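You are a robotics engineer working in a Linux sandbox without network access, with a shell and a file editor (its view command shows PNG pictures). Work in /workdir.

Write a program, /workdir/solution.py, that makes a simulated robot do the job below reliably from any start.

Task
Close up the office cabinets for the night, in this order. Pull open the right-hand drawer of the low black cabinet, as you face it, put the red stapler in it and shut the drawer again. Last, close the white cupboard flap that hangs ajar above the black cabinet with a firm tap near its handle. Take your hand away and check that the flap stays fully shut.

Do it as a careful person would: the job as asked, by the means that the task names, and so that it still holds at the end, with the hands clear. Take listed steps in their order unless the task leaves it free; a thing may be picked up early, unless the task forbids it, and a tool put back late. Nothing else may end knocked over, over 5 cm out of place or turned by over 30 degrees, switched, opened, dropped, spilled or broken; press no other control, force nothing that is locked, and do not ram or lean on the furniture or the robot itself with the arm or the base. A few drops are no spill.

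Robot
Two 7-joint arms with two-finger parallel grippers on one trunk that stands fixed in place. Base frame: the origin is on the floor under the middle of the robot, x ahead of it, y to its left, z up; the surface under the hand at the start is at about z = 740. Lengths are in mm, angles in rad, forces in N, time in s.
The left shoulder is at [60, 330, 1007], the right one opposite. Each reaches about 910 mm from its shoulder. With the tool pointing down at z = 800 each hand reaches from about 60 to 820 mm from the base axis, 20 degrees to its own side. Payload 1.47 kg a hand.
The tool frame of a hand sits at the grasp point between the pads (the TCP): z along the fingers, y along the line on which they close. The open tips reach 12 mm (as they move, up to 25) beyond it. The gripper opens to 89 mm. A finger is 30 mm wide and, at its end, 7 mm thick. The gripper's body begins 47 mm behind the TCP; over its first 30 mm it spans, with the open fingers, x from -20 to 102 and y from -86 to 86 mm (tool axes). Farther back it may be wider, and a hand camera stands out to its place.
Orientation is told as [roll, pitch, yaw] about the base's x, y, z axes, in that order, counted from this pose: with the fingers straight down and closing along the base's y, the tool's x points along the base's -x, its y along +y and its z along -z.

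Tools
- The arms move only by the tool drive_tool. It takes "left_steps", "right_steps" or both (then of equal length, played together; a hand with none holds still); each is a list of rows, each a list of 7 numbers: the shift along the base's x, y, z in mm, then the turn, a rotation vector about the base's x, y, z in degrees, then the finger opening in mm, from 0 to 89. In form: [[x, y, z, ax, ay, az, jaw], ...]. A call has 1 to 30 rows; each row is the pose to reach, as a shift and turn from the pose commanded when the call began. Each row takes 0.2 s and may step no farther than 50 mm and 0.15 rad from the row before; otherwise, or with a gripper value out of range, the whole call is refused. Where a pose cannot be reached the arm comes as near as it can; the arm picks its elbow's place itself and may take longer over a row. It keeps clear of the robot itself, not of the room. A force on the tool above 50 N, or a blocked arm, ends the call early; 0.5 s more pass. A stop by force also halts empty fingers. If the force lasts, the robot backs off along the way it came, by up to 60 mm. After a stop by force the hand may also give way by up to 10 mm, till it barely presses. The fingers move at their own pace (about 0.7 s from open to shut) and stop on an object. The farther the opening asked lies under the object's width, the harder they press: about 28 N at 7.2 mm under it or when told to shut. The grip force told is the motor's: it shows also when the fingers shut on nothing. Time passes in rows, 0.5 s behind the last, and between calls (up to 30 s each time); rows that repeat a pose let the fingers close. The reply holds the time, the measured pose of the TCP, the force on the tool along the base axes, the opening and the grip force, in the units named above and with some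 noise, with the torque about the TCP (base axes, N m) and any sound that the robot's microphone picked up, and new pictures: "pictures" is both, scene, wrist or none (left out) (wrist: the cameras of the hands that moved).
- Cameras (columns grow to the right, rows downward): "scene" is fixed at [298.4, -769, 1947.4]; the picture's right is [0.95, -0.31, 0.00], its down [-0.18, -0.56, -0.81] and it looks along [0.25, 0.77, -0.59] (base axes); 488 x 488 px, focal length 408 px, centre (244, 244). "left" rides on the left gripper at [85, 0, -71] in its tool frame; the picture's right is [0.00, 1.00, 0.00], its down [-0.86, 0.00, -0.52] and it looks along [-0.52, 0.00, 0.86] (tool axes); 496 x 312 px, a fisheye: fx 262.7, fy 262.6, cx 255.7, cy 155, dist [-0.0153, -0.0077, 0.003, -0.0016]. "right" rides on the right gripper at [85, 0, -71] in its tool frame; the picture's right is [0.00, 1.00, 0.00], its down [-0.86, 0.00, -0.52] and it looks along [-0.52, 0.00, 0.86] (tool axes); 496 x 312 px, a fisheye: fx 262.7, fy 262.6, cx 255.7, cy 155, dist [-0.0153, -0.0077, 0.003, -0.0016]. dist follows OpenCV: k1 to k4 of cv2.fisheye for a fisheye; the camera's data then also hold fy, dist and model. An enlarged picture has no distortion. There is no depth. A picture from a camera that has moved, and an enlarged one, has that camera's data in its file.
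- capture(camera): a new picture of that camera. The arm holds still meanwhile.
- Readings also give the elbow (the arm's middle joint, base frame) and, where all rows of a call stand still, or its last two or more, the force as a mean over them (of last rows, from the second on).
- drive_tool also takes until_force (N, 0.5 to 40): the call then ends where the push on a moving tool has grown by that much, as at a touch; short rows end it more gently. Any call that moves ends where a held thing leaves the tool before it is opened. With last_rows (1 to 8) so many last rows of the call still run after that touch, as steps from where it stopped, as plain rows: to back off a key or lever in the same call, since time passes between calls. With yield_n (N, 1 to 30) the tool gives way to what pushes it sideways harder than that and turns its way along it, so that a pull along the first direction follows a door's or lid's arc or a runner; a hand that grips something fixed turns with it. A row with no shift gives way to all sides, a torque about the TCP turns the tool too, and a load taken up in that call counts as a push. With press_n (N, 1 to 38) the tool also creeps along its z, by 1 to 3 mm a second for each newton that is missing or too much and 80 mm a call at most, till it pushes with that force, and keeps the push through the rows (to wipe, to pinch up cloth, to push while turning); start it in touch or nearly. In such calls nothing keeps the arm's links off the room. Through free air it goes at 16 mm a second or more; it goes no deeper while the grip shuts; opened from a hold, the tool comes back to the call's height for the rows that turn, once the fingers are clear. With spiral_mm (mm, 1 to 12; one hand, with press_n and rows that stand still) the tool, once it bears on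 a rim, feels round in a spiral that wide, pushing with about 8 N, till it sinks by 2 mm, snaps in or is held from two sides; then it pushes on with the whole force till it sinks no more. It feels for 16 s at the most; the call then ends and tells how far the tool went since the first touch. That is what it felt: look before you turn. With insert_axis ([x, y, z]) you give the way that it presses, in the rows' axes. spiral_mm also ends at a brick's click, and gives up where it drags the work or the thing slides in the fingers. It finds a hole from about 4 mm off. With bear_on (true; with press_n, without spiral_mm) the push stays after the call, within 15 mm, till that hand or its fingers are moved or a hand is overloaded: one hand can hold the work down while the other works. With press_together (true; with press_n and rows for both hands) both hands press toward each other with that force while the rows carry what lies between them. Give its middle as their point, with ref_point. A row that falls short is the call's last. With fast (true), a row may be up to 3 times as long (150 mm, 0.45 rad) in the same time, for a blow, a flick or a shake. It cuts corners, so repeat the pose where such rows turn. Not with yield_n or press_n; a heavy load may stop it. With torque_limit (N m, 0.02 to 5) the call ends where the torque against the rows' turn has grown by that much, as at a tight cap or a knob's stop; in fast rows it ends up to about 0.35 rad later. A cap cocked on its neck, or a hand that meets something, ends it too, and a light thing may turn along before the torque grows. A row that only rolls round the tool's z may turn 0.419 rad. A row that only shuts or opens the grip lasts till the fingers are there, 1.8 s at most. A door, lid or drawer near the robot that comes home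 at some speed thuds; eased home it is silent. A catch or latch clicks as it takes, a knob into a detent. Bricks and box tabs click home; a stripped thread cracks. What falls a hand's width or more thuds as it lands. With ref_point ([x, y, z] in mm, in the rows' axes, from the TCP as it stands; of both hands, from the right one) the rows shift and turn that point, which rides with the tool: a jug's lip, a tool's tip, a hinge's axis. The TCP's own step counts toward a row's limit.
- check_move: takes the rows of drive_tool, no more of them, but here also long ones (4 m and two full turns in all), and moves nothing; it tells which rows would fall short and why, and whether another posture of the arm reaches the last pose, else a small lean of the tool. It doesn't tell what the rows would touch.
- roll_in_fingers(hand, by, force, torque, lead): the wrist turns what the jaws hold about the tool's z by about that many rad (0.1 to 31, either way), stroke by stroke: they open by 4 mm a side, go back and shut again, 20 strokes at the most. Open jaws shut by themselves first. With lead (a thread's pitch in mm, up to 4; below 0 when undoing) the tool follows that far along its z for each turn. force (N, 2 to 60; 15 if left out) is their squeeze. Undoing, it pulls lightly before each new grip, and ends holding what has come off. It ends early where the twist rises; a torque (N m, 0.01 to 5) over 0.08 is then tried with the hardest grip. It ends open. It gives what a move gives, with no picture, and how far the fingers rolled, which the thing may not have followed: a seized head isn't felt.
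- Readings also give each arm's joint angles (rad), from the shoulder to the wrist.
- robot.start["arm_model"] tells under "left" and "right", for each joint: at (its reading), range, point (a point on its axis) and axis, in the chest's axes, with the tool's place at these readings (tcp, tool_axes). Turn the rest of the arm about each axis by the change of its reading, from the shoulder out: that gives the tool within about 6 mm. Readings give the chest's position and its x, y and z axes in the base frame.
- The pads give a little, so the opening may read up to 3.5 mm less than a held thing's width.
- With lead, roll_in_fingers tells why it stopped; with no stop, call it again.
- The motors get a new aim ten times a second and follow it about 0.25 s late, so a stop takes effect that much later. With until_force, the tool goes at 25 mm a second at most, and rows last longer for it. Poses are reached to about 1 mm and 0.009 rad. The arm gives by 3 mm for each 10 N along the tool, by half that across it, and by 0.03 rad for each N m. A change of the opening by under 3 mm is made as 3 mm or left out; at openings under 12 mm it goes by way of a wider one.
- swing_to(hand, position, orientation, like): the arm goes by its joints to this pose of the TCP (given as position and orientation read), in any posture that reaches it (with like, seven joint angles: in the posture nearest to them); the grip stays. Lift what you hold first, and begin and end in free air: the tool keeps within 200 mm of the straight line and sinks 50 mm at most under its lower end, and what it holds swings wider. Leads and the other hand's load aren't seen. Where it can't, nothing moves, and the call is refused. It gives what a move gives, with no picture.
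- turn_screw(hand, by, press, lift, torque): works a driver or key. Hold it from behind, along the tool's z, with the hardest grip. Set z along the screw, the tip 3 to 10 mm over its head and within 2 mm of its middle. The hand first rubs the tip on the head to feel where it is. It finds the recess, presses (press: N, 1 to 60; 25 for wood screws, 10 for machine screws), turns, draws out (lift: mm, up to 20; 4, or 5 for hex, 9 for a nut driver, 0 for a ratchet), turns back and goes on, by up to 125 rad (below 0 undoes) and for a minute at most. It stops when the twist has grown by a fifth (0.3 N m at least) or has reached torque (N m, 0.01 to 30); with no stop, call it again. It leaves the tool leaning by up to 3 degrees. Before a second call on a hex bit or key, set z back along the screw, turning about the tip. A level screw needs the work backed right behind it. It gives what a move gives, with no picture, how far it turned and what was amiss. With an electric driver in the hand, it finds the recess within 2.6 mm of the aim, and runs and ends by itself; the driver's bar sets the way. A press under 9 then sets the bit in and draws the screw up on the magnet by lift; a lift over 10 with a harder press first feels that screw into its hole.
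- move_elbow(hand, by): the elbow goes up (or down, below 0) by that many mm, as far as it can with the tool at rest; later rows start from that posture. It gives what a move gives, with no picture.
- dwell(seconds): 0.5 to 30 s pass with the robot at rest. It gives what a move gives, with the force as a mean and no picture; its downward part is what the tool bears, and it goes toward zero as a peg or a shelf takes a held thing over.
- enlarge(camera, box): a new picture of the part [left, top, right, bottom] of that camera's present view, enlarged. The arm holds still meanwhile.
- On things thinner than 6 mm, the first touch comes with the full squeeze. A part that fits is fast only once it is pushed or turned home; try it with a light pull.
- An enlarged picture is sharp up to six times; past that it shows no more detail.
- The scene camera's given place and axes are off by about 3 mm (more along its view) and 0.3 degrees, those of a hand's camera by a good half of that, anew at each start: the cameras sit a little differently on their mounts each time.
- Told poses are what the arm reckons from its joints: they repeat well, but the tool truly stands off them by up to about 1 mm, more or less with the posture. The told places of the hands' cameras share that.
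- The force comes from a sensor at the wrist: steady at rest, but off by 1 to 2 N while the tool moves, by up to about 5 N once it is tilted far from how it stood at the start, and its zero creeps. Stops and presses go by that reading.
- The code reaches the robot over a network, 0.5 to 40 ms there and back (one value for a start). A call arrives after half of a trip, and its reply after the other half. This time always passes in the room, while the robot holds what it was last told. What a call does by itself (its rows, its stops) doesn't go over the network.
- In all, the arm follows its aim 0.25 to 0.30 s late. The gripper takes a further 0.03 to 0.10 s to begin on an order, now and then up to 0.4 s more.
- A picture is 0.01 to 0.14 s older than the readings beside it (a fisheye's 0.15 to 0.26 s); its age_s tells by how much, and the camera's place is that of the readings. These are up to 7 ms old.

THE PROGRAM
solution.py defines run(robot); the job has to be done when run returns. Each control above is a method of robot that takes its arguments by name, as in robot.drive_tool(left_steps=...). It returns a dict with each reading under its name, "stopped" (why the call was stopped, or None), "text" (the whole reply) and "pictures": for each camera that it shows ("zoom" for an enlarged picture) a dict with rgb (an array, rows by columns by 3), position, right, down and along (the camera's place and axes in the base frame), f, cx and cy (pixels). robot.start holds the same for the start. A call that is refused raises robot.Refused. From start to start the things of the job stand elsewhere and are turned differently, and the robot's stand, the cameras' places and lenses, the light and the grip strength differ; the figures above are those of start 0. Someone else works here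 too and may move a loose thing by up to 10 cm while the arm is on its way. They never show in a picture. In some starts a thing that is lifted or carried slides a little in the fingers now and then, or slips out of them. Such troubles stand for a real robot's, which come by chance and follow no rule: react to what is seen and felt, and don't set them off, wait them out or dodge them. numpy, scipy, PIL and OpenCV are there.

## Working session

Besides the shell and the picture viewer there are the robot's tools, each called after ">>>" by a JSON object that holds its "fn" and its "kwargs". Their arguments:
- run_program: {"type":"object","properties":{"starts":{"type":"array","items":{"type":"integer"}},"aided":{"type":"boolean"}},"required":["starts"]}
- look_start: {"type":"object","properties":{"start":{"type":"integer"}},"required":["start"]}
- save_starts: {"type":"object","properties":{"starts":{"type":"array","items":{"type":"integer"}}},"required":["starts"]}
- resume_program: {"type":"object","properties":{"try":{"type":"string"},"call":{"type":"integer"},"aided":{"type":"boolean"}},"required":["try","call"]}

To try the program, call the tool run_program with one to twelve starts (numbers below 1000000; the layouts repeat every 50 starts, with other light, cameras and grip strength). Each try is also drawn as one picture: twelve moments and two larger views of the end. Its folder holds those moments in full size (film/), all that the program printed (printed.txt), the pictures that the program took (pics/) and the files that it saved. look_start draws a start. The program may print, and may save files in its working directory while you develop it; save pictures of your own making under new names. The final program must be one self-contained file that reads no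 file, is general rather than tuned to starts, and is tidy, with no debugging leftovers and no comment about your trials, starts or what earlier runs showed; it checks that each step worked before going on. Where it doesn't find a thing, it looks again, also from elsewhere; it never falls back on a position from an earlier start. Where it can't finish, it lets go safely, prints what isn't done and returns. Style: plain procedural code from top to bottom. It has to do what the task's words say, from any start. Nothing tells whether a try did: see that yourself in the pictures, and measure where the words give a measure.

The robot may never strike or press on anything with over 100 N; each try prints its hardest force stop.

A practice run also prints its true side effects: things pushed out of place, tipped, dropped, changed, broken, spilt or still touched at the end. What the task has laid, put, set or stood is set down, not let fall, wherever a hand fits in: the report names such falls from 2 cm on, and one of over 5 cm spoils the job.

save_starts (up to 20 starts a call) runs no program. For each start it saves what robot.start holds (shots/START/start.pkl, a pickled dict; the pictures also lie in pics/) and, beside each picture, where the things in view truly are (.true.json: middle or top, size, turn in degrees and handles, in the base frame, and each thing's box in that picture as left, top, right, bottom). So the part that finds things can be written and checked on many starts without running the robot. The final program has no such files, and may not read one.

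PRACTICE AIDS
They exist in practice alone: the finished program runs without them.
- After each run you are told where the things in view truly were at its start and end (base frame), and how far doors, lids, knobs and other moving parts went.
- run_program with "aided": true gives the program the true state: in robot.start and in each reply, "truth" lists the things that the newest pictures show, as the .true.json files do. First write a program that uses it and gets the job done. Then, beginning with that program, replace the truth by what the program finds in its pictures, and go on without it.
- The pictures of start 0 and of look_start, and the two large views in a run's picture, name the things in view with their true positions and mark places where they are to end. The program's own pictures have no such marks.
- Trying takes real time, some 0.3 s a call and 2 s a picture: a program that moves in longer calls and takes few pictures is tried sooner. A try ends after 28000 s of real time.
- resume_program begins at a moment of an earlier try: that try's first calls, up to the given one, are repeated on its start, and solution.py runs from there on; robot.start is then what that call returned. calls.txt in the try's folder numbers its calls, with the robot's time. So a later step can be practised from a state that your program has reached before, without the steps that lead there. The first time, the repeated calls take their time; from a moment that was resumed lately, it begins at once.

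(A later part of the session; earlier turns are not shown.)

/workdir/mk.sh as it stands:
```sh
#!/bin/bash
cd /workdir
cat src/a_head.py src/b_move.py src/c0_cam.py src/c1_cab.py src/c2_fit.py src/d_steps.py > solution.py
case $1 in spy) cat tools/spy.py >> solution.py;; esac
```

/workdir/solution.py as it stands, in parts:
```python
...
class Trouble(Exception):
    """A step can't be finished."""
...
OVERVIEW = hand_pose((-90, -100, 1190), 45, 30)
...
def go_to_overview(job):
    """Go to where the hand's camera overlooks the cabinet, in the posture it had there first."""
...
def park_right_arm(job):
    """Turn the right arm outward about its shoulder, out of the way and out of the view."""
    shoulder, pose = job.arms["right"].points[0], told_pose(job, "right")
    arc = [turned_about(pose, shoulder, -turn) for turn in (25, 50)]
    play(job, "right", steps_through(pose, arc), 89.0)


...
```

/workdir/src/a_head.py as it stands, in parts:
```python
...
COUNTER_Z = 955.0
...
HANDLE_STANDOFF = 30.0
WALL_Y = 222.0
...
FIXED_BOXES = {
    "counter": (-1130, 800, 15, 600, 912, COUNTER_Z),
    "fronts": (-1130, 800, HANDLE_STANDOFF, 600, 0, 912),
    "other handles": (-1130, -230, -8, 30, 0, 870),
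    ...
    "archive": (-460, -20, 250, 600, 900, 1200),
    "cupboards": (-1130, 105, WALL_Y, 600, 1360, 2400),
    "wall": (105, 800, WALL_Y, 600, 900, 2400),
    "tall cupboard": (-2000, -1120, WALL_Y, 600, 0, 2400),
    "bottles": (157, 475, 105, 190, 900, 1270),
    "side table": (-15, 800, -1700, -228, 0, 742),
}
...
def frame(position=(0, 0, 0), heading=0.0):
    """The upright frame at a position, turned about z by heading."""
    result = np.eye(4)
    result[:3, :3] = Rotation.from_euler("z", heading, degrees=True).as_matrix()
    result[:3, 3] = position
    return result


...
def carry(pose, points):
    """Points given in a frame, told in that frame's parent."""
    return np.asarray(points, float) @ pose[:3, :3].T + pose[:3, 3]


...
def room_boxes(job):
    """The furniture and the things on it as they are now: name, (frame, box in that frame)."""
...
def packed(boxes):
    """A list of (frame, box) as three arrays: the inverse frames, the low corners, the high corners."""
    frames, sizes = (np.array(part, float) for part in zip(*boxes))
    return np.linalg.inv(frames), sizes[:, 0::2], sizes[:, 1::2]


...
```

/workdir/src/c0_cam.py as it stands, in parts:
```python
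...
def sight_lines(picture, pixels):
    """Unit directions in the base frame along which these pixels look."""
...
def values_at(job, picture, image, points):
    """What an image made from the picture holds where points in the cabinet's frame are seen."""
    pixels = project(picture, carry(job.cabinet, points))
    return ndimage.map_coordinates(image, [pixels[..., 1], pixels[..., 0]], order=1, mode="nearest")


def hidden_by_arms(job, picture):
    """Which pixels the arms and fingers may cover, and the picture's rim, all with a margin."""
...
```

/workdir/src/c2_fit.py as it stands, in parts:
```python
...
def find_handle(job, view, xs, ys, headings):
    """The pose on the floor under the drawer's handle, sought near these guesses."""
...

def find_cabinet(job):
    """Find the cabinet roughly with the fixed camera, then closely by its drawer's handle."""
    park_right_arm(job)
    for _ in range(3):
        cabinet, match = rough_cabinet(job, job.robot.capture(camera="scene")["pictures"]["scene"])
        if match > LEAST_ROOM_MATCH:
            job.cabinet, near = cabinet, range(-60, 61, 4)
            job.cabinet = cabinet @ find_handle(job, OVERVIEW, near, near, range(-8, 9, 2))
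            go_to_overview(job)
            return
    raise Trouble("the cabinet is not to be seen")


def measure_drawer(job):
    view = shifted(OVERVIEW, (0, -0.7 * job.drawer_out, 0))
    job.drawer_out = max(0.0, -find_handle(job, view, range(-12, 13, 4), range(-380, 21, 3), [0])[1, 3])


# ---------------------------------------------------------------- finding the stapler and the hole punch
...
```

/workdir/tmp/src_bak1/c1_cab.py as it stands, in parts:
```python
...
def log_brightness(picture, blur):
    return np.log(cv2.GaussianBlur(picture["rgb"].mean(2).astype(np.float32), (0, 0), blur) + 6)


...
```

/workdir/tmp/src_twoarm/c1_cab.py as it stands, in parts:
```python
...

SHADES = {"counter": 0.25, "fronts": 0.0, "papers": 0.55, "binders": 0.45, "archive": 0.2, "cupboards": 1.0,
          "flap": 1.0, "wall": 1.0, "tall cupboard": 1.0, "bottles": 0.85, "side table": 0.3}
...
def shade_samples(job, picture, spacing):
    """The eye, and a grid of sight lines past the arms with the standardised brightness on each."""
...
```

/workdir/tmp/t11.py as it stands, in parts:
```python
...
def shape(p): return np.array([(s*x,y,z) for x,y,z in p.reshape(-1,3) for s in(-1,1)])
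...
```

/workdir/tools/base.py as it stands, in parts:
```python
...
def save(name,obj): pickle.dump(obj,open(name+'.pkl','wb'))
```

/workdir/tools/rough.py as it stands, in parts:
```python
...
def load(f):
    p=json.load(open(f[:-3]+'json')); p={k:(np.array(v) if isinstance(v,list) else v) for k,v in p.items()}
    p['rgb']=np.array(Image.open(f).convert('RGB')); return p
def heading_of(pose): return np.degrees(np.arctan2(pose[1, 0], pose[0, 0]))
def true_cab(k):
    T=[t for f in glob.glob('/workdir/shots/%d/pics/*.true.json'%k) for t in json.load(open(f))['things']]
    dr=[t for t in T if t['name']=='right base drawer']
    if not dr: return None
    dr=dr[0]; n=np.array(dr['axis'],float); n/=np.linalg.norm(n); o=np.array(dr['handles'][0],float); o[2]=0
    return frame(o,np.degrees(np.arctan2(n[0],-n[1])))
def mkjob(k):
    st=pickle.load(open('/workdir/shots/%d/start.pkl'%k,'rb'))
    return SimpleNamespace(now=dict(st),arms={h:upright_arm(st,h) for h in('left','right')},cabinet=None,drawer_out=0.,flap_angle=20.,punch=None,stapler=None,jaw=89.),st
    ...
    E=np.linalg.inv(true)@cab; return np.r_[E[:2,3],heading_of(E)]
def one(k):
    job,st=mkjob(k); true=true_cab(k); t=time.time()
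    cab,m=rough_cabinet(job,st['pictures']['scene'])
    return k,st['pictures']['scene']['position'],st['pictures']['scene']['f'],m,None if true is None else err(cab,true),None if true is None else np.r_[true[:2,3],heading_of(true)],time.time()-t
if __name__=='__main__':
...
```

>>> {"fn": "save_starts", "kwargs": {"starts": [358,359,360,361,362,363,364,365,366,367,368,369,370,371,372,373,374,375,376,377]}}

```text
shots/358: start.pkl, pics/000_scene.true.json, pics/000_right.true.json, pics/000_left.true.json
shots/359: start.pkl, pics/000_scene.true.json, pics/000_right.true.json, pics/000_left.true.json
shots/360: start.pkl, pics/000_scene.true.json, pics/000_right.true.json, pics/000_left.true.json
shots/361: start.pkl, pics/000_scene.true.json, pics/000_right.true.json, pics/000_left.true.json
shots/362: start.pkl, pics/000_scene.true.json, pics/000_right.true.json, pics/000_left.true.json
shots/363: start.pkl, pics/000_scene.true.json, pics/000_right.true.json, pics/000_left.true.json
shots/364: start.pkl, pics/000_scene.true.json, pics/000_right.true.json, pics/000_left.true.json
shots/365: start.pkl, pics/000_scene.true.json, pics/000_right.true.json, pics/000_left.true.json
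shots/366: start.pkl, pics/000_scene.true.json, pics/000_right.true.json, pics/000_left.true.json
shots/367: start.pkl, pics/000_scene.true.json, pics/000_right.true.json, pics/000_left.true.json
shots/368: start.pkl, pics/000_scene.true.json, pics/000_right.true.json, pics/000_left.true.json
shots/369: start.pkl, pics/000_scene.true.json, pics/000_right.true.json, pics/000_left.true.json
shots/370: start.pkl, pics/000_scene.true.json, pics/000_right.true.json, pics/000_left.true.json
shots/371: start.pkl, pics/000_scene.true.json, pics/000_right.true.json, pics/000_left.true.json
shots/372: start.pkl, pics/000_scene.true.json, pics/000_right.true.json, pics/000_left.true.json
shots/373: start.pkl, pics/000_scene.true.json, pics/000_right.true.json, pics/000_left.true.json
shots/374: start.pkl, pics/000_scene.true.json, pics/000_right.true.json, pics/000_left.true.json
shots/375: start.pkl, pics/000_scene.true.json, pics/000_right.true.json, pics/000_left.true.json
shots/376: start.pkl, pics/000_scene.true.json, pics/000_right.true.json, pics/000_left.true.json
shots/377: start.pkl, pics/000_scene.true.json, pics/000_right.true.json, pics/000_left.true.json
```

>>> {"fn": "save_starts", "kwargs": {"starts": [378,379,380,381,382,383,384,385,386,387,388,389,390,391,392,393,394,395,396,397]}}

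```text
shots/378: start.pkl, pics/000_scene.true.json, pics/000_right.true.json, pics/000_left.true.json
shots/379: start.pkl, pics/000_scene.true.json, pics/000_right.true.json, pics/000_left.true.json
shots/380: start.pkl, pics/000_scene.true.json, pics/000_right.true.json, pics/000_left.true.json
shots/381: start.pkl, pics/000_scene.true.json, pics/000_right.true.json, pics/000_left.true.json
shots/382: start.pkl, pics/000_scene.true.json, pics/000_right.true.json, pics/000_left.true.json
shots/383: start.pkl, pics/000_scene.true.json, pics/000_right.true.json, pics/000_left.true.json
shots/384: start.pkl, pics/000_scene.true.json, pics/000_right.true.json, pics/000_left.true.json
shots/385: start.pkl, pics/000_scene.true.json, pics/000_right.true.json, pics/000_left.true.json
shots/386: start.pkl, pics/000_scene.true.json, pics/000_right.true.json, pics/000_left.true.json
shots/387: start.pkl, pics/000_scene.true.json, pics/000_right.true.json, pics/000_left.true.json
shots/388: start.pkl, pics/000_scene.true.json, pics/000_right.true.json, pics/000_left.true.json
shots/389: start.pkl, pics/000_scene.true.json, pics/000_right.true.json, pics/000_left.true.json
shots/390: start.pkl, pics/000_scene.true.json, pics/000_right.true.json, pics/000_left.true.json
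shots/391: start.pkl, pics/000_scene.true.json, pics/000_right.true.json, pics/000_left.true.json
shots/392: start.pkl, pics/000_scene.true.json, pics/000_right.true.json, pics/000_left.true.json
shots/393: start.pkl, pics/000_scene.true.json, pics/000_right.true.json, pics/000_left.true.json
shots/394: start.pkl, pics/000_scene.true.json, pics/000_right.true.json, pics/000_left.true.json
shots/395: start.pkl, pics/000_scene.true.json, pics/000_right.true.json, pics/000_left.true.json
shots/396: start.pkl, pics/000_scene.true.json, pics/000_right.true.json, pics/000_left.true.json
shots/397: start.pkl, pics/000_scene.true.json, pics/000_right.true.json, pics/000_left.true.json
```

>>> {"fn": "save_starts", "kwargs": {"starts": [398,399,400,401,402,403,404,405,406,407,408,409,410,411,412,413,414,415,416,417]}}

```text
shots/398: start.pkl, pics/000_scene.true.json, pics/000_right.true.json, pics/000_left.true.json
shots/399: start.pkl, pics/000_scene.true.json, pics/000_right.true.json, pics/000_left.true.json
shots/400: start.pkl, pics/000_scene.true.json, pics/000_right.true.json, pics/000_left.true.json
shots/401: start.pkl, pics/000_scene.true.json, pics/000_right.true.json, pics/000_left.true.json
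shots/402: start.pkl, pics/000_scene.true.json, pics/000_right.true.json, pics/000_left.true.json
shots/403: start.pkl, pics/000_scene.true.json, pics/000_right.true.json, pics/000_left.true.json
shots/404: start.pkl, pics/000_scene.true.json, pics/000_right.true.json, pics/000_left.true.json
shots/405: start.pkl, pics/000_scene.true.json, pics/000_right.true.json, pics/000_left.true.json
shots/406: start.pkl, pics/000_scene.true.json, pics/000_right.true.json, pics/000_left.true.json
shots/407: start.pkl, pics/000_scene.true.json, pics/000_right.true.json, pics/000_left.true.json
shots/408: start.pkl, pics/000_scene.true.json, pics/000_right.true.json, pics/000_left.true.json
shots/409: start.pkl, pics/000_scene.true.json, pics/000_right.true.json, pics/000_left.true.json
shots/410: start.pkl, pics/000_scene.true.json, pics/000_right.true.json, pics/000_left.true.json
shots/411: start.pkl, pics/000_scene.true.json, pics/000_right.true.json, pics/000_left.true.json
shots/412: start.pkl, pics/000_scene.true.json, pics/000_right.true.json, pics/000_left.true.json
shots/413: start.pkl, pics/000_scene.true.json, pics/000_right.true.json, pics/000_left.true.json
shots/414: start.pkl, pics/000_scene.true.json, pics/000_right.true.json, pics/000_left.true.json
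shots/415: start.pkl, pics/000_scene.true.json, pics/000_right.true.json, pics/000_left.true.json
shots/416: start.pkl, pics/000_scene.true.json, pics/000_right.true.json, pics/000_left.true.json
shots/417: start.pkl, pics/000_scene.true.json, pics/000_right.true.json, pics/000_left.true.json
```

>>> {"fn": "save_starts", "kwargs": {"starts": [418,419,420,421,422,423,424,425,426,427,428,429,430,431,432,433,434,435,436,437]}}

```text
shots/418: start.pkl, pics/000_scene.true.json, pics/000_right.true.json, pics/000_left.true.json
shots/419: start.pkl, pics/000_scene.true.json, pics/000_right.true.json, pics/000_left.true.json
shots/420: start.pkl, pics/000_scene.true.json, pics/000_right.true.json, pics/000_left.true.json
shots/421: start.pkl, pics/000_scene.true.json, pics/000_right.true.json, pics/000_left.true.json
shots/422: start.pkl, pics/000_scene.true.json, pics/000_right.true.json, pics/000_left.true.json
shots/423: start.pkl, pics/000_scene.true.json, pics/000_right.true.json, pics/000_left.true.json
shots/424: start.pkl, pics/000_scene.true.json, pics/000_right.true.json, pics/000_left.true.json
shots/425: start.pkl, pics/000_scene.true.json, pics/000_right.true.json, pics/000_left.true.json
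shots/426: start.pkl, pics/000_scene.true.json, pics/000_right.true.json, pics/000_left.true.json
shots/427: start.pkl, pics/000_scene.true.json, pics/000_right.true.json, pics/000_left.true.json
shots/428: start.pkl, pics/000_scene.true.json, pics/000_right.true.json, pics/000_left.true.json
shots/429: start.pkl, pics/000_scene.true.json, pics/000_right.true.json, pics/000_left.true.json
shots/430: start.pkl, pics/000_scene.true.json, pics/000_right.true.json, pics/000_left.true.json
shots/431: start.pkl, pics/000_scene.true.json, pics/000_right.true.json, pics/000_left.true.json
shots/432: start.pkl, pics/000_scene.true.json, pics/000_right.true.json, pics/000_left.true.json
shots/433: start.pkl, pics/000_scene.true.json, pics/000_right.true.json, pics/000_left.true.json
shots/434: start.pkl, pics/000_scene.true.json, pics/000_right.true.json, pics/000_left.true.json
shots/435: start.pkl, pics/000_scene.true.json, pics/000_right.true.json, pics/000_left.true.json
shots/436: start.pkl, pics/000_scene.true.json, pics/000_right.true.json, pics/000_left.true.json
shots/437: start.pkl, pics/000_scene.true.json, pics/000_right.true.json, pics/000_left.true.json
```

>>> {"fn": "save_starts", "kwargs": {"starts": [438,439,440,441,442,443,444,445,446,447,448,449,450,451,452,453,454,455,456,457]}}

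```text
shots/438: start.pkl, pics/000_scene.true.json, pics/000_right.true.json, pics/000_left.true.json
shots/439: start.pkl, pics/000_scene.true.json, pics/000_right.true.json, pics/000_left.true.json
shots/440: start.pkl, pics/000_scene.true.json, pics/000_right.true.json, pics/000_left.true.json
shots/441: start.pkl, pics/000_scene.true.json, pics/000_right.true.json, pics/000_left.true.json
shots/442: start.pkl, pics/000_scene.true.json, pics/000_right.true.json, pics/000_left.true.json
shots/443: start.pkl, pics/000_scene.true.json, pics/000_right.true.json, pics/000_left.true.json
shots/444: start.pkl, pics/000_scene.true.json, pics/000_right.true.json, pics/000_left.true.json
shots/445: start.pkl, pics/000_scene.true.json, pics/000_right.true.json, pics/000_left.true.json
shots/446: start.pkl, pics/000_scene.true.json, pics/000_right.true.json, pics/000_left.true.json
shots/447: start.pkl, pics/000_scene.true.json, pics/000_right.true.json, pics/000_left.true.json
shots/448: start.pkl, pics/000_scene.true.json, pics/000_right.true.json, pics/000_left.true.json
shots/449: start.pkl, pics/000_scene.true.json, pics/000_right.true.json, pics/000_left.true.json
shots/450: start.pkl, pics/000_scene.true.json, pics/000_right.true.json, pics/000_left.true.json
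shots/451: start.pkl, pics/000_scene.true.json, pics/000_right.true.json, pics/000_left.true.json
shots/452: start.pkl, pics/000_scene.true.json, pics/000_right.true.json, pics/000_left.true.json
shots/453: start.pkl, pics/000_scene.true.json, pics/000_right.true.json, pics/000_left.true.json
shots/454: start.pkl, pics/000_scene.true.json, pics/000_right.true.json, pics/000_left.true.json
shots/455: start.pkl, pics/000_scene.true.json, pics/000_right.true.json, pics/000_left.true.json
shots/456: start.pkl, pics/000_scene.true.json, pics/000_right.true.json, pics/000_left.true.json
shots/457: start.pkl, pics/000_scene.true.json, pics/000_right.true.json, pics/000_left.true.json
```

```bash
cd /workdir && cp -r src tmp/src_bak6 && python3 - <<'EOF'
import sys
sys.argv=['x']
exec(open('tools/rough.py').read().split("if __name__")[0])
ks=sorted(int(d) for d in os.listdir('shots'))
with Pool() as P: R=P.map(one,ks,4)
pickle.dump(R,open('tmp/rough0.pkl','wb'))
print(len(R),'stands',{tuple(r[5].round()) for r in R if r[5] is not None},'no truth',[r[0] for r in R if r[5] is None])
for k,p,f,m,e,t,dt in R:
    if e is None or abs(e[:2]).max()>25 or abs(e[2])>3.5: print(k,'cam',np.round(p),'f%.0f'%f,'match %.2f'%m,'err',None if e is None else e.round(),'true',None if t is None else t.round())
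EOF
```

```text
190 stands {(np.float64(438.0), np.float64(528.0), np.float64(0.0)), (np.float64(438.0), np.float64(478.0), np.float64(0.0)), (np.float64(754.0), np.float64(-7.0), np.float64(-45.0)), (np.float64(718.0), np.float64(28.0), np.float64(-45.0)), (np.float64(683.0), np.float64(-7.0), np.float64(-45.0))} no truth []
203 cam [ 194.  214. 2345.] f592 match 0.71 err [ 368. -894.  -55.] true [754.  -7. -45.]
239 cam [  -21. -1228.  1543.] f621 match 0.84 err [16. 34.  7.] true [754.  -7. -45.]
311 cam [ -13.  561. 2159.] f574 match 0.76 err [ 208. -962.  -69.] true [683.  -7. -45.]
333 cam [ 855. -609. 1973.] f473 match 0.80 err [7. 2. 4.] true [438. 528.   0.]
334 cam [ 692. -821. 1932.] f424 match 0.79 err [ 5. 13.  4.] true [718.  28. -45.]
372 cam [ -164. -1157.  1509.] f560 match 0.82 err [ -7. 141.   1.] true [754.  -7. -45.]
378 cam [ 213. -986. 1500.] f409 match 0.84 err [-32.  66.  -5.] true [683.  -7. -45.]
392 cam [   51. -1200.  1744.] f543 match 0.85 err [-16.  42.  -2.] true [718.  28. -45.]
395 cam [  46. -863. 1522.] f407 match 0.79 err [ 4. 36.  1.] true [754.  -7. -45.]
404 cam [ 198. -978. 1509.] f408 match 0.85 err [-28.  72.  -5.] true [683.  -7. -45.]
411 cam [  69. -915. 1555.] f406 match 0.81 err [ 2. 37. -1.] true [683.  -7. -45.]
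417 cam [ 860. -549. 2045.] f466 match 0.78 err [22.  4.  4.] true [438. 528.   0.]
426 cam [ 827. -567. 2045.] f455 match 0.80 err [14.  6.  5.] true [438. 528.   0.]
431 cam [ 909. -621. 1906.] f494 match 0.79 err [ 8. 15.  5.] true [438. 478.   0.]
442 cam [ 481. -789. 1974.] f416 match 0.86 err [-3. -4.  4.] true [718.  28. -45.]
447 cam [ -76. -946. 2098.] f535 match 0.85 err [  4. -27.   1.] true [754.  -7. -45.]
450 cam [ 446. -846. 1883.] f407 match 0.88 err [ 3. -6.  4.] true [718.  28. -45.]
```

```bash
cd /workdir && python3 - <<'EOF'
from PIL import Image,ImageDraw
import numpy as np
ks=[311,372,431]
o=Image.new('RGB',(312+496*2,312*len(ks)))
for j,k in enumerate(ks):
    x=0
    for n in('scene','left','right'):
        im=Image.open('shots/%d/pics/000_%s.png'%(k,n)).convert('RGB')
        if n=='scene': im=im.resize((312,312))
        a=np.array(im).astype(float); im=Image.fromarray((255*(a/255)**0.65).astype('uint8'))
        ImageDraw.Draw(im).text((4,4),'%d %s'%(k,n),fill=(255,255,0))
        o.paste(im,(x,312*j)); x+=im.width
o.save('tmp/s.png')
EOF
```

```text
(no output)
```

View /workdir/tmp/s.png

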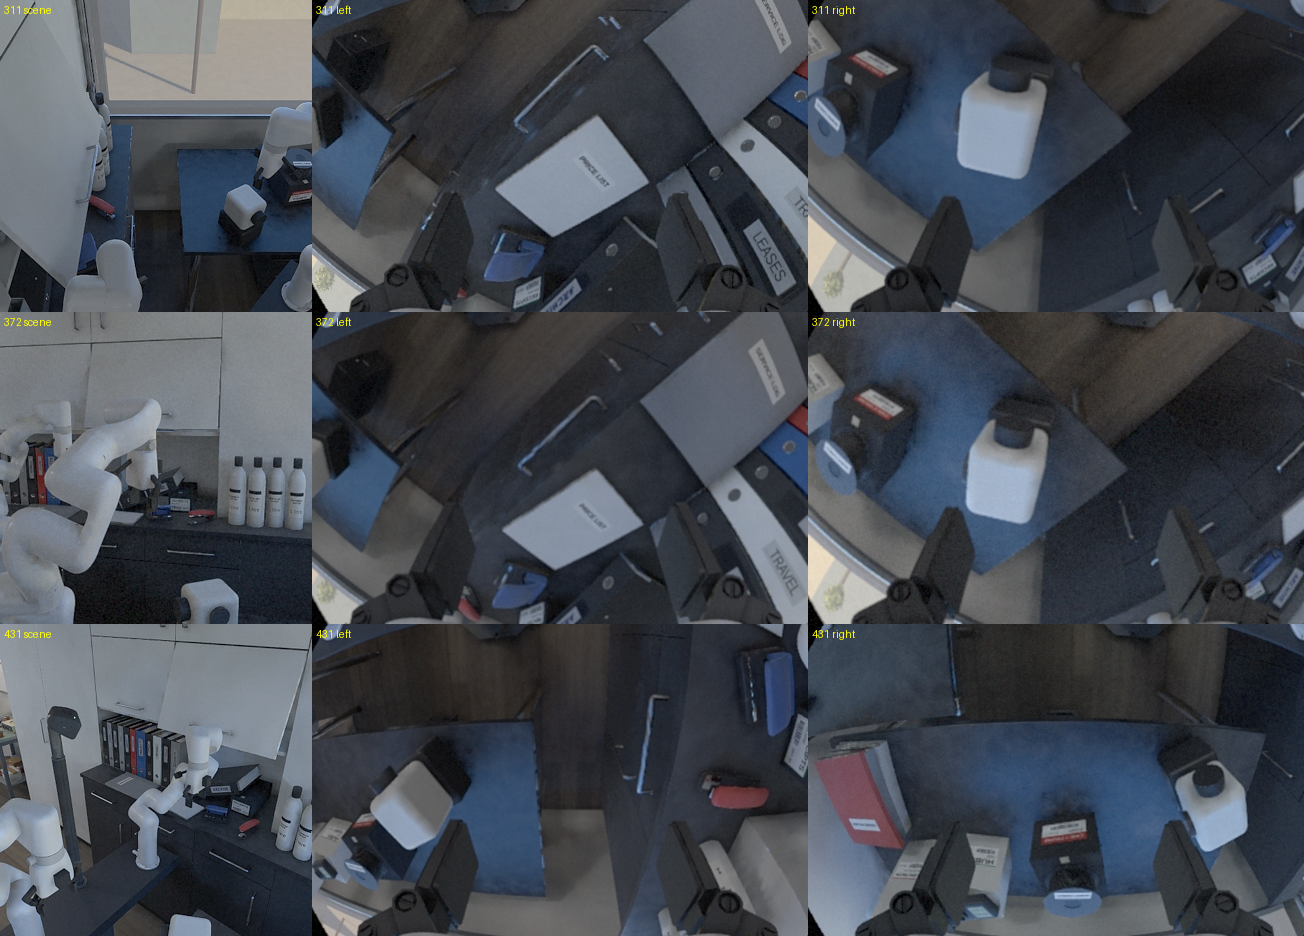

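```bash
cd /workdir && python3 - <<'EOF'
exec(open('tools/rough.py').read().split("if __name__")[0])
import collections
S=collections.defaultdict(list)
for k in sorted(int(d) for d in os.listdir('shots')):
    C=true_cab(k)
    for f in glob.glob('shots/%d/pics/*.true.json'%k):
        for t in json.load(open(f))['things']:
            if 'centre' in t and 'size' in t and not any(w in t['name'] for w in('binder','stapler','drawer','door','flap','bottle')):
                S[t['name']].append(np.r_[carry(np.linalg.inv(C),t['centre']),(t.get('yaw',0)-heading_of(C)+180)%360-180,t['size']])
for n,v in S.items():
    v=np.array(v); print(n,len(v),np.median(v,0).round(),'spread',np.ptp(v[:,:4],axis=0).round())
# back-project pictures onto the end wall / side table planes
ims=[]
for k,n in((311,'scene'),(203,'scene')):
    job,st=mkjob(k); job.cabinet=true_cab(k); p=st['pictures'][n]
    ys,zs=np.meshgrid(np.arange(400,-1400,-4),np.arange(1700,-100,-4))
    P=np.dstack([0*ys+800,ys,zs])
    im=np.dstack([values_at(job,p,p['rgb'][...,c].astype(float),P) for c in range(3)])
    im=Image.fromarray((255*(im/255)**.6).astype('uint8')); d=ImageDraw.Draw(im)
    for z in range(0,1700,200): d.line([(0,(1700-z)/4),(20,(1700-z)/4)],fill='yellow'); d.text((22,(1700-z)/4-5),str(z),fill='yellow')
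    for y in range(-1200,400,400): d.text(((400-y)/4,2),'|%d'%y,fill='red')
    ims.append(im)
o=Image.new('RGB',(900,450))
for i,m in enumerate(ims): o.paste(m,(450*i,0))
o.save('tmp/s.png')
EOF
```

```text
price list 459 [-368.  122.  959.   84.  150.  210.    8.] spread [1. 1. 0. 0.]
colour meter 459 [ 105. -496.  855.  -60.  137.  180.  230.] spread [1. 1. 0. 0.]
service log 459 [-738.  122.  961.   90.  200.  280.   12.] spread [1. 1. 0. 0.]
hole punch 30 [-168.  162.  974.   20.  115.  105.   38.] spread [0. 0. 0. 0.]
level logger 3 [-318.  315. 1388.    2.  110.   97.   50.] spread [0. 0. 0. 0.]
```

View /workdir/tmp/s.png

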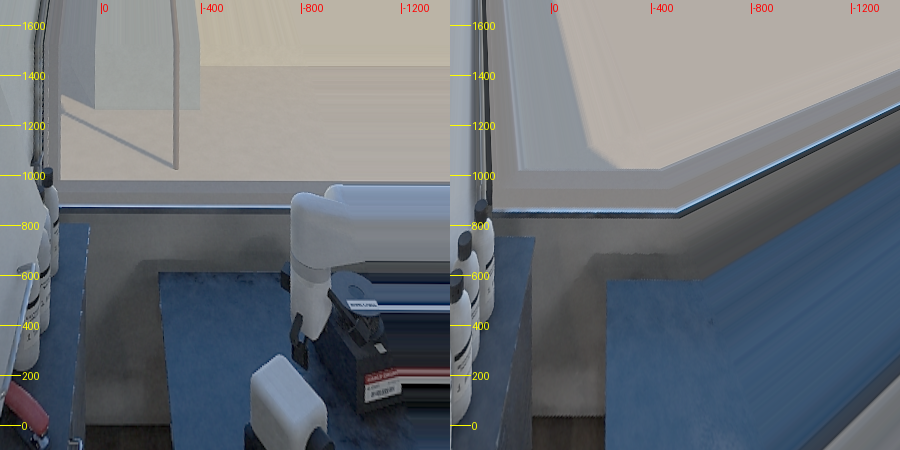

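```bash
cd /workdir && python3 - <<'EOF'
import re
a=open('src/a_head.py').read()
a=a.replace('"counter": (-1130, 800, 15, 600, 912, COUNTER_Z)','"counter": (-1130, 600, 15, 600, 912, COUNTER_Z)')
a=a.replace('"fronts": (-1130, 800, HANDLE_STANDOFF, 600, 0, 912)','"fronts": (-1130, 600, HANDLE_STANDOFF, 600, 0, 912)')
a=a.replace('"wall": (105, 800, WALL_Y, 600, 900, 2400),','"wall": (105, 820, WALL_Y, 600, 900, 2400),\n    "end wall": (820, 900, -3000, 600, 0, 900),\n    "window": (820, 900, -3000, 600, 900, 2400),')
a=a.replace('"side table": (-15, 800, -1700, -228, 0, 742),','"side table": (-15, 655, -1700, -228, 0, 742),')
open('src/a_head.py','w').write(a)
EOF
cat > tmp/shade.py <<'EOF'
exec(open('/workdir/tools/rough.py').read().split("if __name__")[0])
job,st=mkjob(0); room=room_boxes(job)
I=np.eye(4)
B={n:room[n] for n in("counter","fronts","binders","archive","cupboards","flap","wall","tall cupboard","bottles","end wall","window")}
B.update({"table top":(I,(-15,655,-1700,-228,715,742)),"floor":(I,(-3000,820,-3000,600,-50,0)),
 "price list":(frame((-368,122,955),84),(-75,75,-105,105,0,8)),"service log":(frame((-738,122,955),90),(-100,100,-140,140,0,12)),
 "meter head":(frame((105,-496,740),-60),(-60,60,-75,60,110,230))})
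boxes=packed(list(B.values()))
def labels(eye,lines,cab):
    nearest=np.full(len(lines),np.inf); lab=np.full(len(lines),len(B))
    Ci=np.linalg.inv(cab)
    for i,(T,lo,hi) in enumerate(zip(*boxes)):
        M=T@Ci; e=carry(M,eye); d=lines@M[:3,:3].T+1e-9
        a,b=(lo-e)/d,(hi-e)/d; en,le=np.minimum(a,b).max(1),np.maximum(a,b).min(1)
        h=(0<en)&(en<le)&(en<nearest); nearest[h]=en[h]; lab[h]=i
    return lab
def get(k):
    job,st=mkjob(k); C=true_cab(k); out=[]
    for n,p in st['pictures'].items():
        eye,lines,b=shade_samples(job,p,8); out.append((n,labels(eye,lines,C),b))
    return out
ks=sorted(int(d) for d in os.listdir('/workdir/shots'))
with Pool() as P: R=sum(P.map(get,ks,4),[])
names=list(B)+['other']
for sel in(('scene',),('left',),('right',),('scene','left','right')):
    Q=[r for r in R if r[0] in sel]
    s=np.array([np.mean(np.concatenate([b[l==i] for _,l,b in Q]+[[0]])) for i in range(len(names))])
    for it in range(8):
        num=np.zeros(len(names));den=num+1e-6; cs=[]
        for _,l,b in Q:
            g,o=np.polyfit(s[l],b,1); cs.append(np.corrcoef(s[l],b)[0,1]); num+=np.bincount(l,g*(b-o),len(names)); den+=np.bincount(l,minlength=len(names))*g*g
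        s=num/den
    s=(s-s[1])/(s[names.index('price list')]-s[1]) if sel!=('right',) else (s-s[1])/(s[names.index('meter head')]-s[1])
    cnt=sum(np.bincount(l,minlength=len(names)) for _,l,b in Q); cnt=cnt/cnt.sum()
    print(sel,'corr min %.2f med %.2f'%(min(cs),np.median(cs)),', '.join('%s %.2f(%.0f%%)'%(n,v,100*c) for n,v,c in zip(names,s,cnt) if c>0.001))
o=Image.new('RGB',(496*3,312*2))
for j,k in enumerate((311,431)):
  for i,n in enumerate(('left','right','scene')):
    job,st=mkjob(k); p=st['pictures'][n]; h,w=p['rgb'].shape[:2]
    L=labels(p['position'],sight_lines(p,np.dstack(np.meshgrid(np.arange(w),np.arange(h))).reshape(-1,2)),true_cab(k)).reshape(h,w)
    im=(255*(p['rgb']/255.)**.65).astype('uint8'); im[(L!=np.roll(L,1,0))|(L!=np.roll(L,1,1))]=(255,255,0)
    im[hidden_by_arms(job,p)]//=2
    im=Image.fromarray(im); o.paste(im.resize((312,312)) if n=='scene' else im,(496*i,312*j))
o.save('/workdir/tmp/s.png')
EOF
python3 tmp/shade.py
```

```text
('scene',) corr min 0.72 med 0.92 counter 0.20(8%), fronts 0.00(18%), binders 0.53(3%), archive 0.24(4%), cupboards 1.10(11%), flap 1.14(19%), wall 1.17(12%), tall cupboard 1.07(4%), bottles 0.91(6%), end wall 0.28(0%), window 1.31(0%), table top 0.33(3%), floor 0.37(7%), price list 1.00(1%), service log 0.71(1%), meter head 0.99(1%), other 0.81(1%)
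('left',) corr min 0.70 med 0.78 counter 0.07(17%), fronts 0.00(12%), binders 0.39(9%), archive -0.07(4%), wall 0.60(1%), bottles 0.61(0%), end wall 0.50(6%), window 1.01(1%), table top 0.23(10%), floor -0.04(24%), price list 1.00(5%), service log 0.67(9%), meter head 0.69(1%)
('right',) corr min 0.66 med 0.82 counter 0.24(3%), fronts 0.00(25%), archive 0.46(2%), end wall 0.76(9%), window 1.29(3%), table top 0.45(37%), floor 0.24(15%), price list 1.06(0%), meter head 1.00(6%)
('scene', 'left', 'right') corr min 0.65 med 0.81 counter 0.16(9%), fronts 0.00(19%), binders 0.46(4%), archive 0.16(3%), cupboards 0.87(5%), flap 0.90(8%), wall 0.91(5%), tall cupboard 0.85(2%), bottles 0.72(3%), end wall 0.59(5%), window 1.05(1%), table top 0.33(15%), floor 0.14(14%), price list 1.00(2%), service log 0.71(3%), meter head 0.80(2%), other 0.63(0%)
```

View /workdir/tmp/s.png

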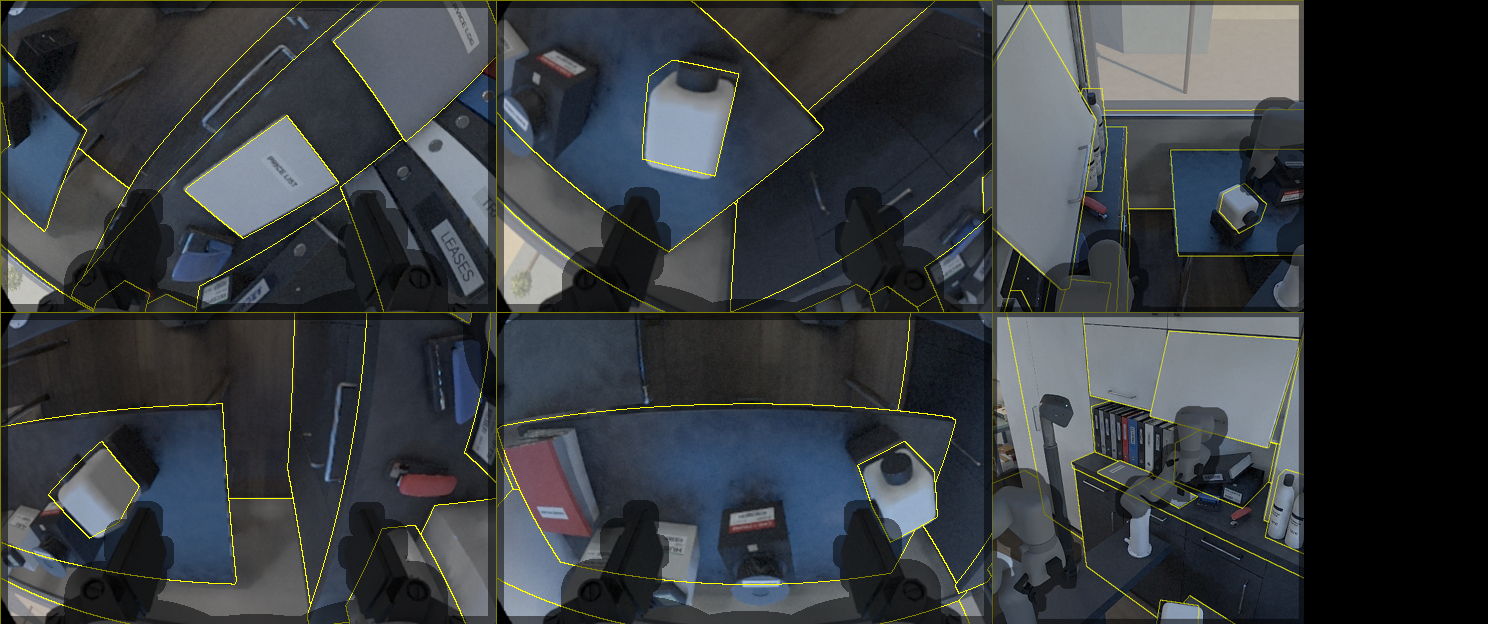

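```bash
cd /workdir && python3 - <<'EOF'
a=open('src/a_head.py').read()
a=a.replace('''    "end wall": (820, 900, -3000, 600, 0, 900),
    "window": (820, 900, -3000, 600, 900, 2400),
''','')
open('src/a_head.py','w').write(a)
c=open('src/c1_cab.py').read()
head=c[:c.index('SHADES = {')]
new='''# How light the room's parts look, from 0 for the black fronts to 1 for white.
SHADES = {"counter": 0.18, "fronts": 0.0, "binders": 0.48, "archive": 0.18, "cupboards": 1.0,
          "flap": 1.0, "wall": 1.0, "tall cupboard": 1.0, "bottles": 0.8}
# Further parts that show where the cabinet stands: their frame, box and shade.
LANDMARKS = {
    "floor": (frame(), (-3000, 820, -3000, 600, -50, 0), 0.18),
    "end wall": (frame(), (820, 900, -3000, 600, 0, 900), 0.58),
    "window": (frame(), (820, 900, -3000, 600, 900, 2400), 1.1),
    "table top": (frame(), (-15, 655, -1700, -228, 715, 742), 0.33),
    "price list": (frame((-368, 122, COUNTER_Z), 84), (-75, 75, -105, 105, 0, 8), 1.0),
    "service log": (frame((-738, 122, COUNTER_Z)), (-140, 140, -100, 100, 0, 12), 0.7),
    "meter's head": (frame((105, -496, 740), -60), (-60, 60, -75, 60, 110, 230), 0.85),
}
OTHER_SHADE = 0.7
LEAST_ROOM_MATCH = 0.5
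LEAST_HANDLE_CONTRAST = 0.35


def shade_samples(job, picture, spacing):
    """The eye, and a grid of sight lines past the arms with the standardised brightness on each."""
    free = np.argwhere(~hidden_by_arms(job, picture)[spacing // 2::spacing, spacing // 2::spacing])
    rows, columns = (free * spacing + spacing // 2).T
    brightness = log_brightness(picture, spacing / 4)[rows, columns]
    return (picture["position"], sight_lines(picture, np.c_[columns, rows]),
            (brightness - brightness.mean()) / brightness.std())


def room_view(job, picture):
    """A picture's coarse and fine samples. The arms must still stand as they do in it."""
    return [shade_samples(job, picture, spacing) for spacing in (20, 5)]


def likeness(parts, samples, places, heading):
    """For each place of the cabinet, how well the room's dark and white parts match one picture."""
    eye, lines, brightness = samples
    turn, nearest, shades = frame(heading=heading)[:3, :3], np.inf, OTHER_SHADE
    for to_box, low, high, shade in parts:
        eyes = carry(to_box, (eye - places) @ turn).T[:, :, None]
        slowness = 1 / (to_box[:3, :3] @ turn.T @ lines.T + 1e-9)[:, None]
        first, second = ((side[:, None, None] - eyes) * slowness for side in (low, high))
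        enter, leave = np.minimum(first, second).max(0), np.maximum(first, second).min(0)
        hit = (0 < enter) & (enter < leave) & (enter < nearest)
        nearest, shades = np.where(hit, enter, nearest), np.where(hit, shade, shades)
    return shades @ brightness / len(brightness) / (shades.std(1) + 0.02)


def rough_cabinet(job, views):
    """The cabinet's frame to a few cm from the room's dark and white parts, and how well they match."""
    room = room_boxes(job)
    frames, boxes, shades = zip(*[(*room[name], shade) for name, shade in SHADES.items()], *LANDMARKS.values())
    parts = list(zip(*packed(zip(frames, boxes)), shades))
    coarse, fine = zip(*views)

    def mismatch(pictures, places, heading):
        return -np.mean([likeness(parts, samples, places, heading) for samples in pictures], 0)

    stands = np.array(list(product(range(-900, 301, 60), range(-800, -300, 60), [0])))
    guesses = []
    for heading in range(-120, 121, 6):
        places = carry(frame(heading=heading), -stands)
        scores = mismatch(coarse, places, heading)
        guesses.append((scores.min(), *places[scores.argmin(), :2], heading))
    fits = [minimize(lambda guess: mismatch(fine, np.array([[*guess[:2], 0]]), guess[2])[0], first,
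                     method="Nelder-Mead", options={"initial_simplex": first + np.diag([40, 40, 4, 0])[:, :3],
                                                    "xatol": 0.5, "fatol": 1e-3})
            for first in np.array(sorted(guesses))[:4, 1:]]
    best = min(fits, key=lambda fit: fit.fun)
    return frame((*best.x[:2], 0), best.x[2]), -best.fun
'''
open('src/c1_cab.py','w').write(head+new)
t=open('tools/rough.py').read()
t=t.replace("cab,m=rough_cabinet(job,st['pictures']['scene'])","cab,m=rough_cabinet(job,[room_view(job,p) for n,p in st['pictures'].items() if n in CAMS])").replace("def one(k):","CAMS=os.environ.get('CAMS','scene,left,right').split(',')\ndef one(k):")
open('tools/rough.py','w').write(t)
open('tools/rough_all.py','w').write('''
exec(open('/workdir/tools/rough.py').read().split("if __name__")[0])
ks=[int(a) for a in sys.argv[1:]] or sorted(int(d) for d in os.listdir('/workdir/shots'))
with Pool() as P: R=P.map(one,ks,4)
E=np.array([r[4] for r in R]); M=np.array([r[3] for r in R])
print(len(R),'mean',E.mean(0),'std',E.std(0),'max',abs(E).max(0),'match min/med',M.min().round(2),np.median(M).round(2),'time %.1f'%np.mean([r[6] for r in R]))
for k,p,f,m,e,t,dt in R:
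    if abs(e[:2]).max()>25 or abs(e[2])>3.5: print(k,'cam',np.round(p),'f%.0f'%f,'match %.2f'%m,'err',e.round(),'true',t.round())
''')
EOF
export OMP_NUM_THREADS=1; time python3 tools/rough_all.py
```

```text
190 mean [4.6  7.97 0.96] std [3.07 2.13 0.27] max [16.84 13.4   1.58] match min/med 0.69 0.78 time 2.9
real	4m38.788s
user	8m30.639s
sys	0m35.631s
```

```bash
cd /workdir && python3 - <<'EOF'
c=open('src/c2_fit.py').read()
i=c.index('def find_cabinet'); j=c.index('def measure_drawer')
c=c[:i]+'''def find_cabinet(job):
    """Find the cabinet roughly with all cameras, then closely by its drawer's handle."""
    cameras = ("scene", "left", "right")
    views = [room_view(job, job.now["pictures"][camera]) for camera in cameras]
    park_right_arm(job)
    for _ in range(3):
        cabinet, match = rough_cabinet(job, views)
        if match > LEAST_ROOM_MATCH:
            job.cabinet, near = cabinet, range(-60, 61, 4)
            with suppress(Trouble):
                job.cabinet = cabinet @ find_handle(job, OVERVIEW, near, near, range(-8, 9, 2))
                go_to_overview(job)
                return
        views += [room_view(job, job.robot.capture(camera=camera)["pictures"][camera]) for camera in cameras]
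    raise Trouble("the cabinet is not to be seen")


'''+c[j:]
open('src/c2_fit.py','w').write(c)
EOF
./mk.sh; python3 -m pyflakes solution.py 2>&1 | head; awk 'length>120' solution.py
export OMP_NUM_THREADS=1
cat > tmp/ext.py <<'EOF'
exec(open('/workdir/tools/rough.py').read().split("if __name__")[0])
import collections
R=[]
for k in sorted(int(d) for d in os.listdir('/workdir/shots')):
    st=pickle.load(open('/workdir/shots/%d/start.pkl'%k,'rb')); p=st['pictures']['left']; a=p['rgb'][20:200,40:450].astype(np.float32); g=a.mean(2)
    hp=g-cv2.GaussianBlur(g,(0,0),1.0); noise=np.median(abs(hp))/np.median(g)
    gr=np.hypot(*np.gradient(cv2.GaussianBlur(g,(0,0),.6))); gr2=np.hypot(*np.gradient(cv2.GaussianBlur(g,(0,0),2.5))); sharp=np.percentile(gr,99.5)/np.percentile(gr2,99.5)
    m=a.mean((0,1)); stand='ABC' if heading_of(true_cab(k))<-20 else 'DE'
    R.append((k,stand,g.mean(),noise,sharp,m[0]/m[1],m[2]/m[1],p['f'],*st['left_position'],st['left_grip_width']))
for stand in('ABC','DE'):
    Q=[r for r in R if r[1]==stand]
    for i,n in enumerate(('bright','noise','sharp','r/g','b/g','f','x','y','z','jaw'),2):
        S=sorted(Q,key=lambda r:r[i]); print(stand,n,'low',[(r[0],round(float(r[i]),3)) for r in S[:2]],'med %.3f'%S[len(S)//2][i],'high',[(r[0],round(float(r[i]),3)) for r in S[-2:]])
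EOF
python3 tmp/ext.py
```

```text
python3.13: No module named pyflakes
ABC bright low [(378, 26.934), (321, 27.187)] med 35.023 high [(361, 45.644), (304, 46.827)]
ABC noise low [(401, 0.014), (407, 0.015)] med 0.030 high [(314, 0.064), (378, 0.065)]
ABC sharp low [(18, 1.738), (414, 1.74)] med 2.130 high [(399, 2.459), (321, 2.46)]
ABC r/g low [(10, 0.803), (364, 0.841)] med 0.911 high [(392, 1.05), (454, 1.087)]
ABC b/g low [(454, 1.063), (415, 1.085)] med 1.181 high [(435, 1.262), (348, 1.265)]
ABC f low [(0, 262.7), (1, 262.7)] med 262.700 high [(456, 262.7), (457, 262.7)]
ABC x low [(4, 326.2), (28, 326.2)] med 327.000 high [(10, 327.8), (309, 327.8)]
ABC y low [(302, 329.1), (428, 329.1)] med 330.000 high [(448, 330.6), (327, 330.8)]
ABC z low [(364, 1228.8), (406, 1228.9)] med 1229.600 high [(402, 1230.2), (377, 1230.3)]
ABC jaw low [(6, 88.7), (10, 88.7)] med 88.800 high [(388, 89.0), (443, 89.0)]
DE bright low [(436, 21.434), (5, 21.87)] med 27.137 high [(405, 31.3), (13, 32.644)]
DE noise low [(317, 0.018), (363, 0.019)] med 0.031 high [(5, 0.057), (441, 0.06)]
DE sharp low [(313, 2.19), (405, 2.273)] med 2.576 high [(331, 2.988), (391, 3.134)]
DE r/g low [(341, 0.775), (363, 0.794)] med 0.901 high [(376, 0.978), (324, 0.996)]
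DE b/g low [(324, 1.142), (336, 1.155)] med 1.218 high [(5, 1.301), (341, 1.364)]
DE f low [(5, 262.7), (13, 262.7)] med 262.700 high [(441, 262.7), (455, 262.7)]
DE x low [(441, 326.8), (24, 326.9)] med 327.100 high [(336, 327.6), (386, 327.6)]
DE y low [(363, 329.8), (381, 329.8)] med 330.300 high [(455, 330.8), (26, 330.9)]
DE z low [(379, 1229.0), (24, 1229.1)] med 1229.500 high [(386, 1229.8), (433, 1229.8)]
DE jaw low [(13, 88.7), (17, 88.7)] med 88.800 high [(363, 89.0), (441, 89.0)]
```

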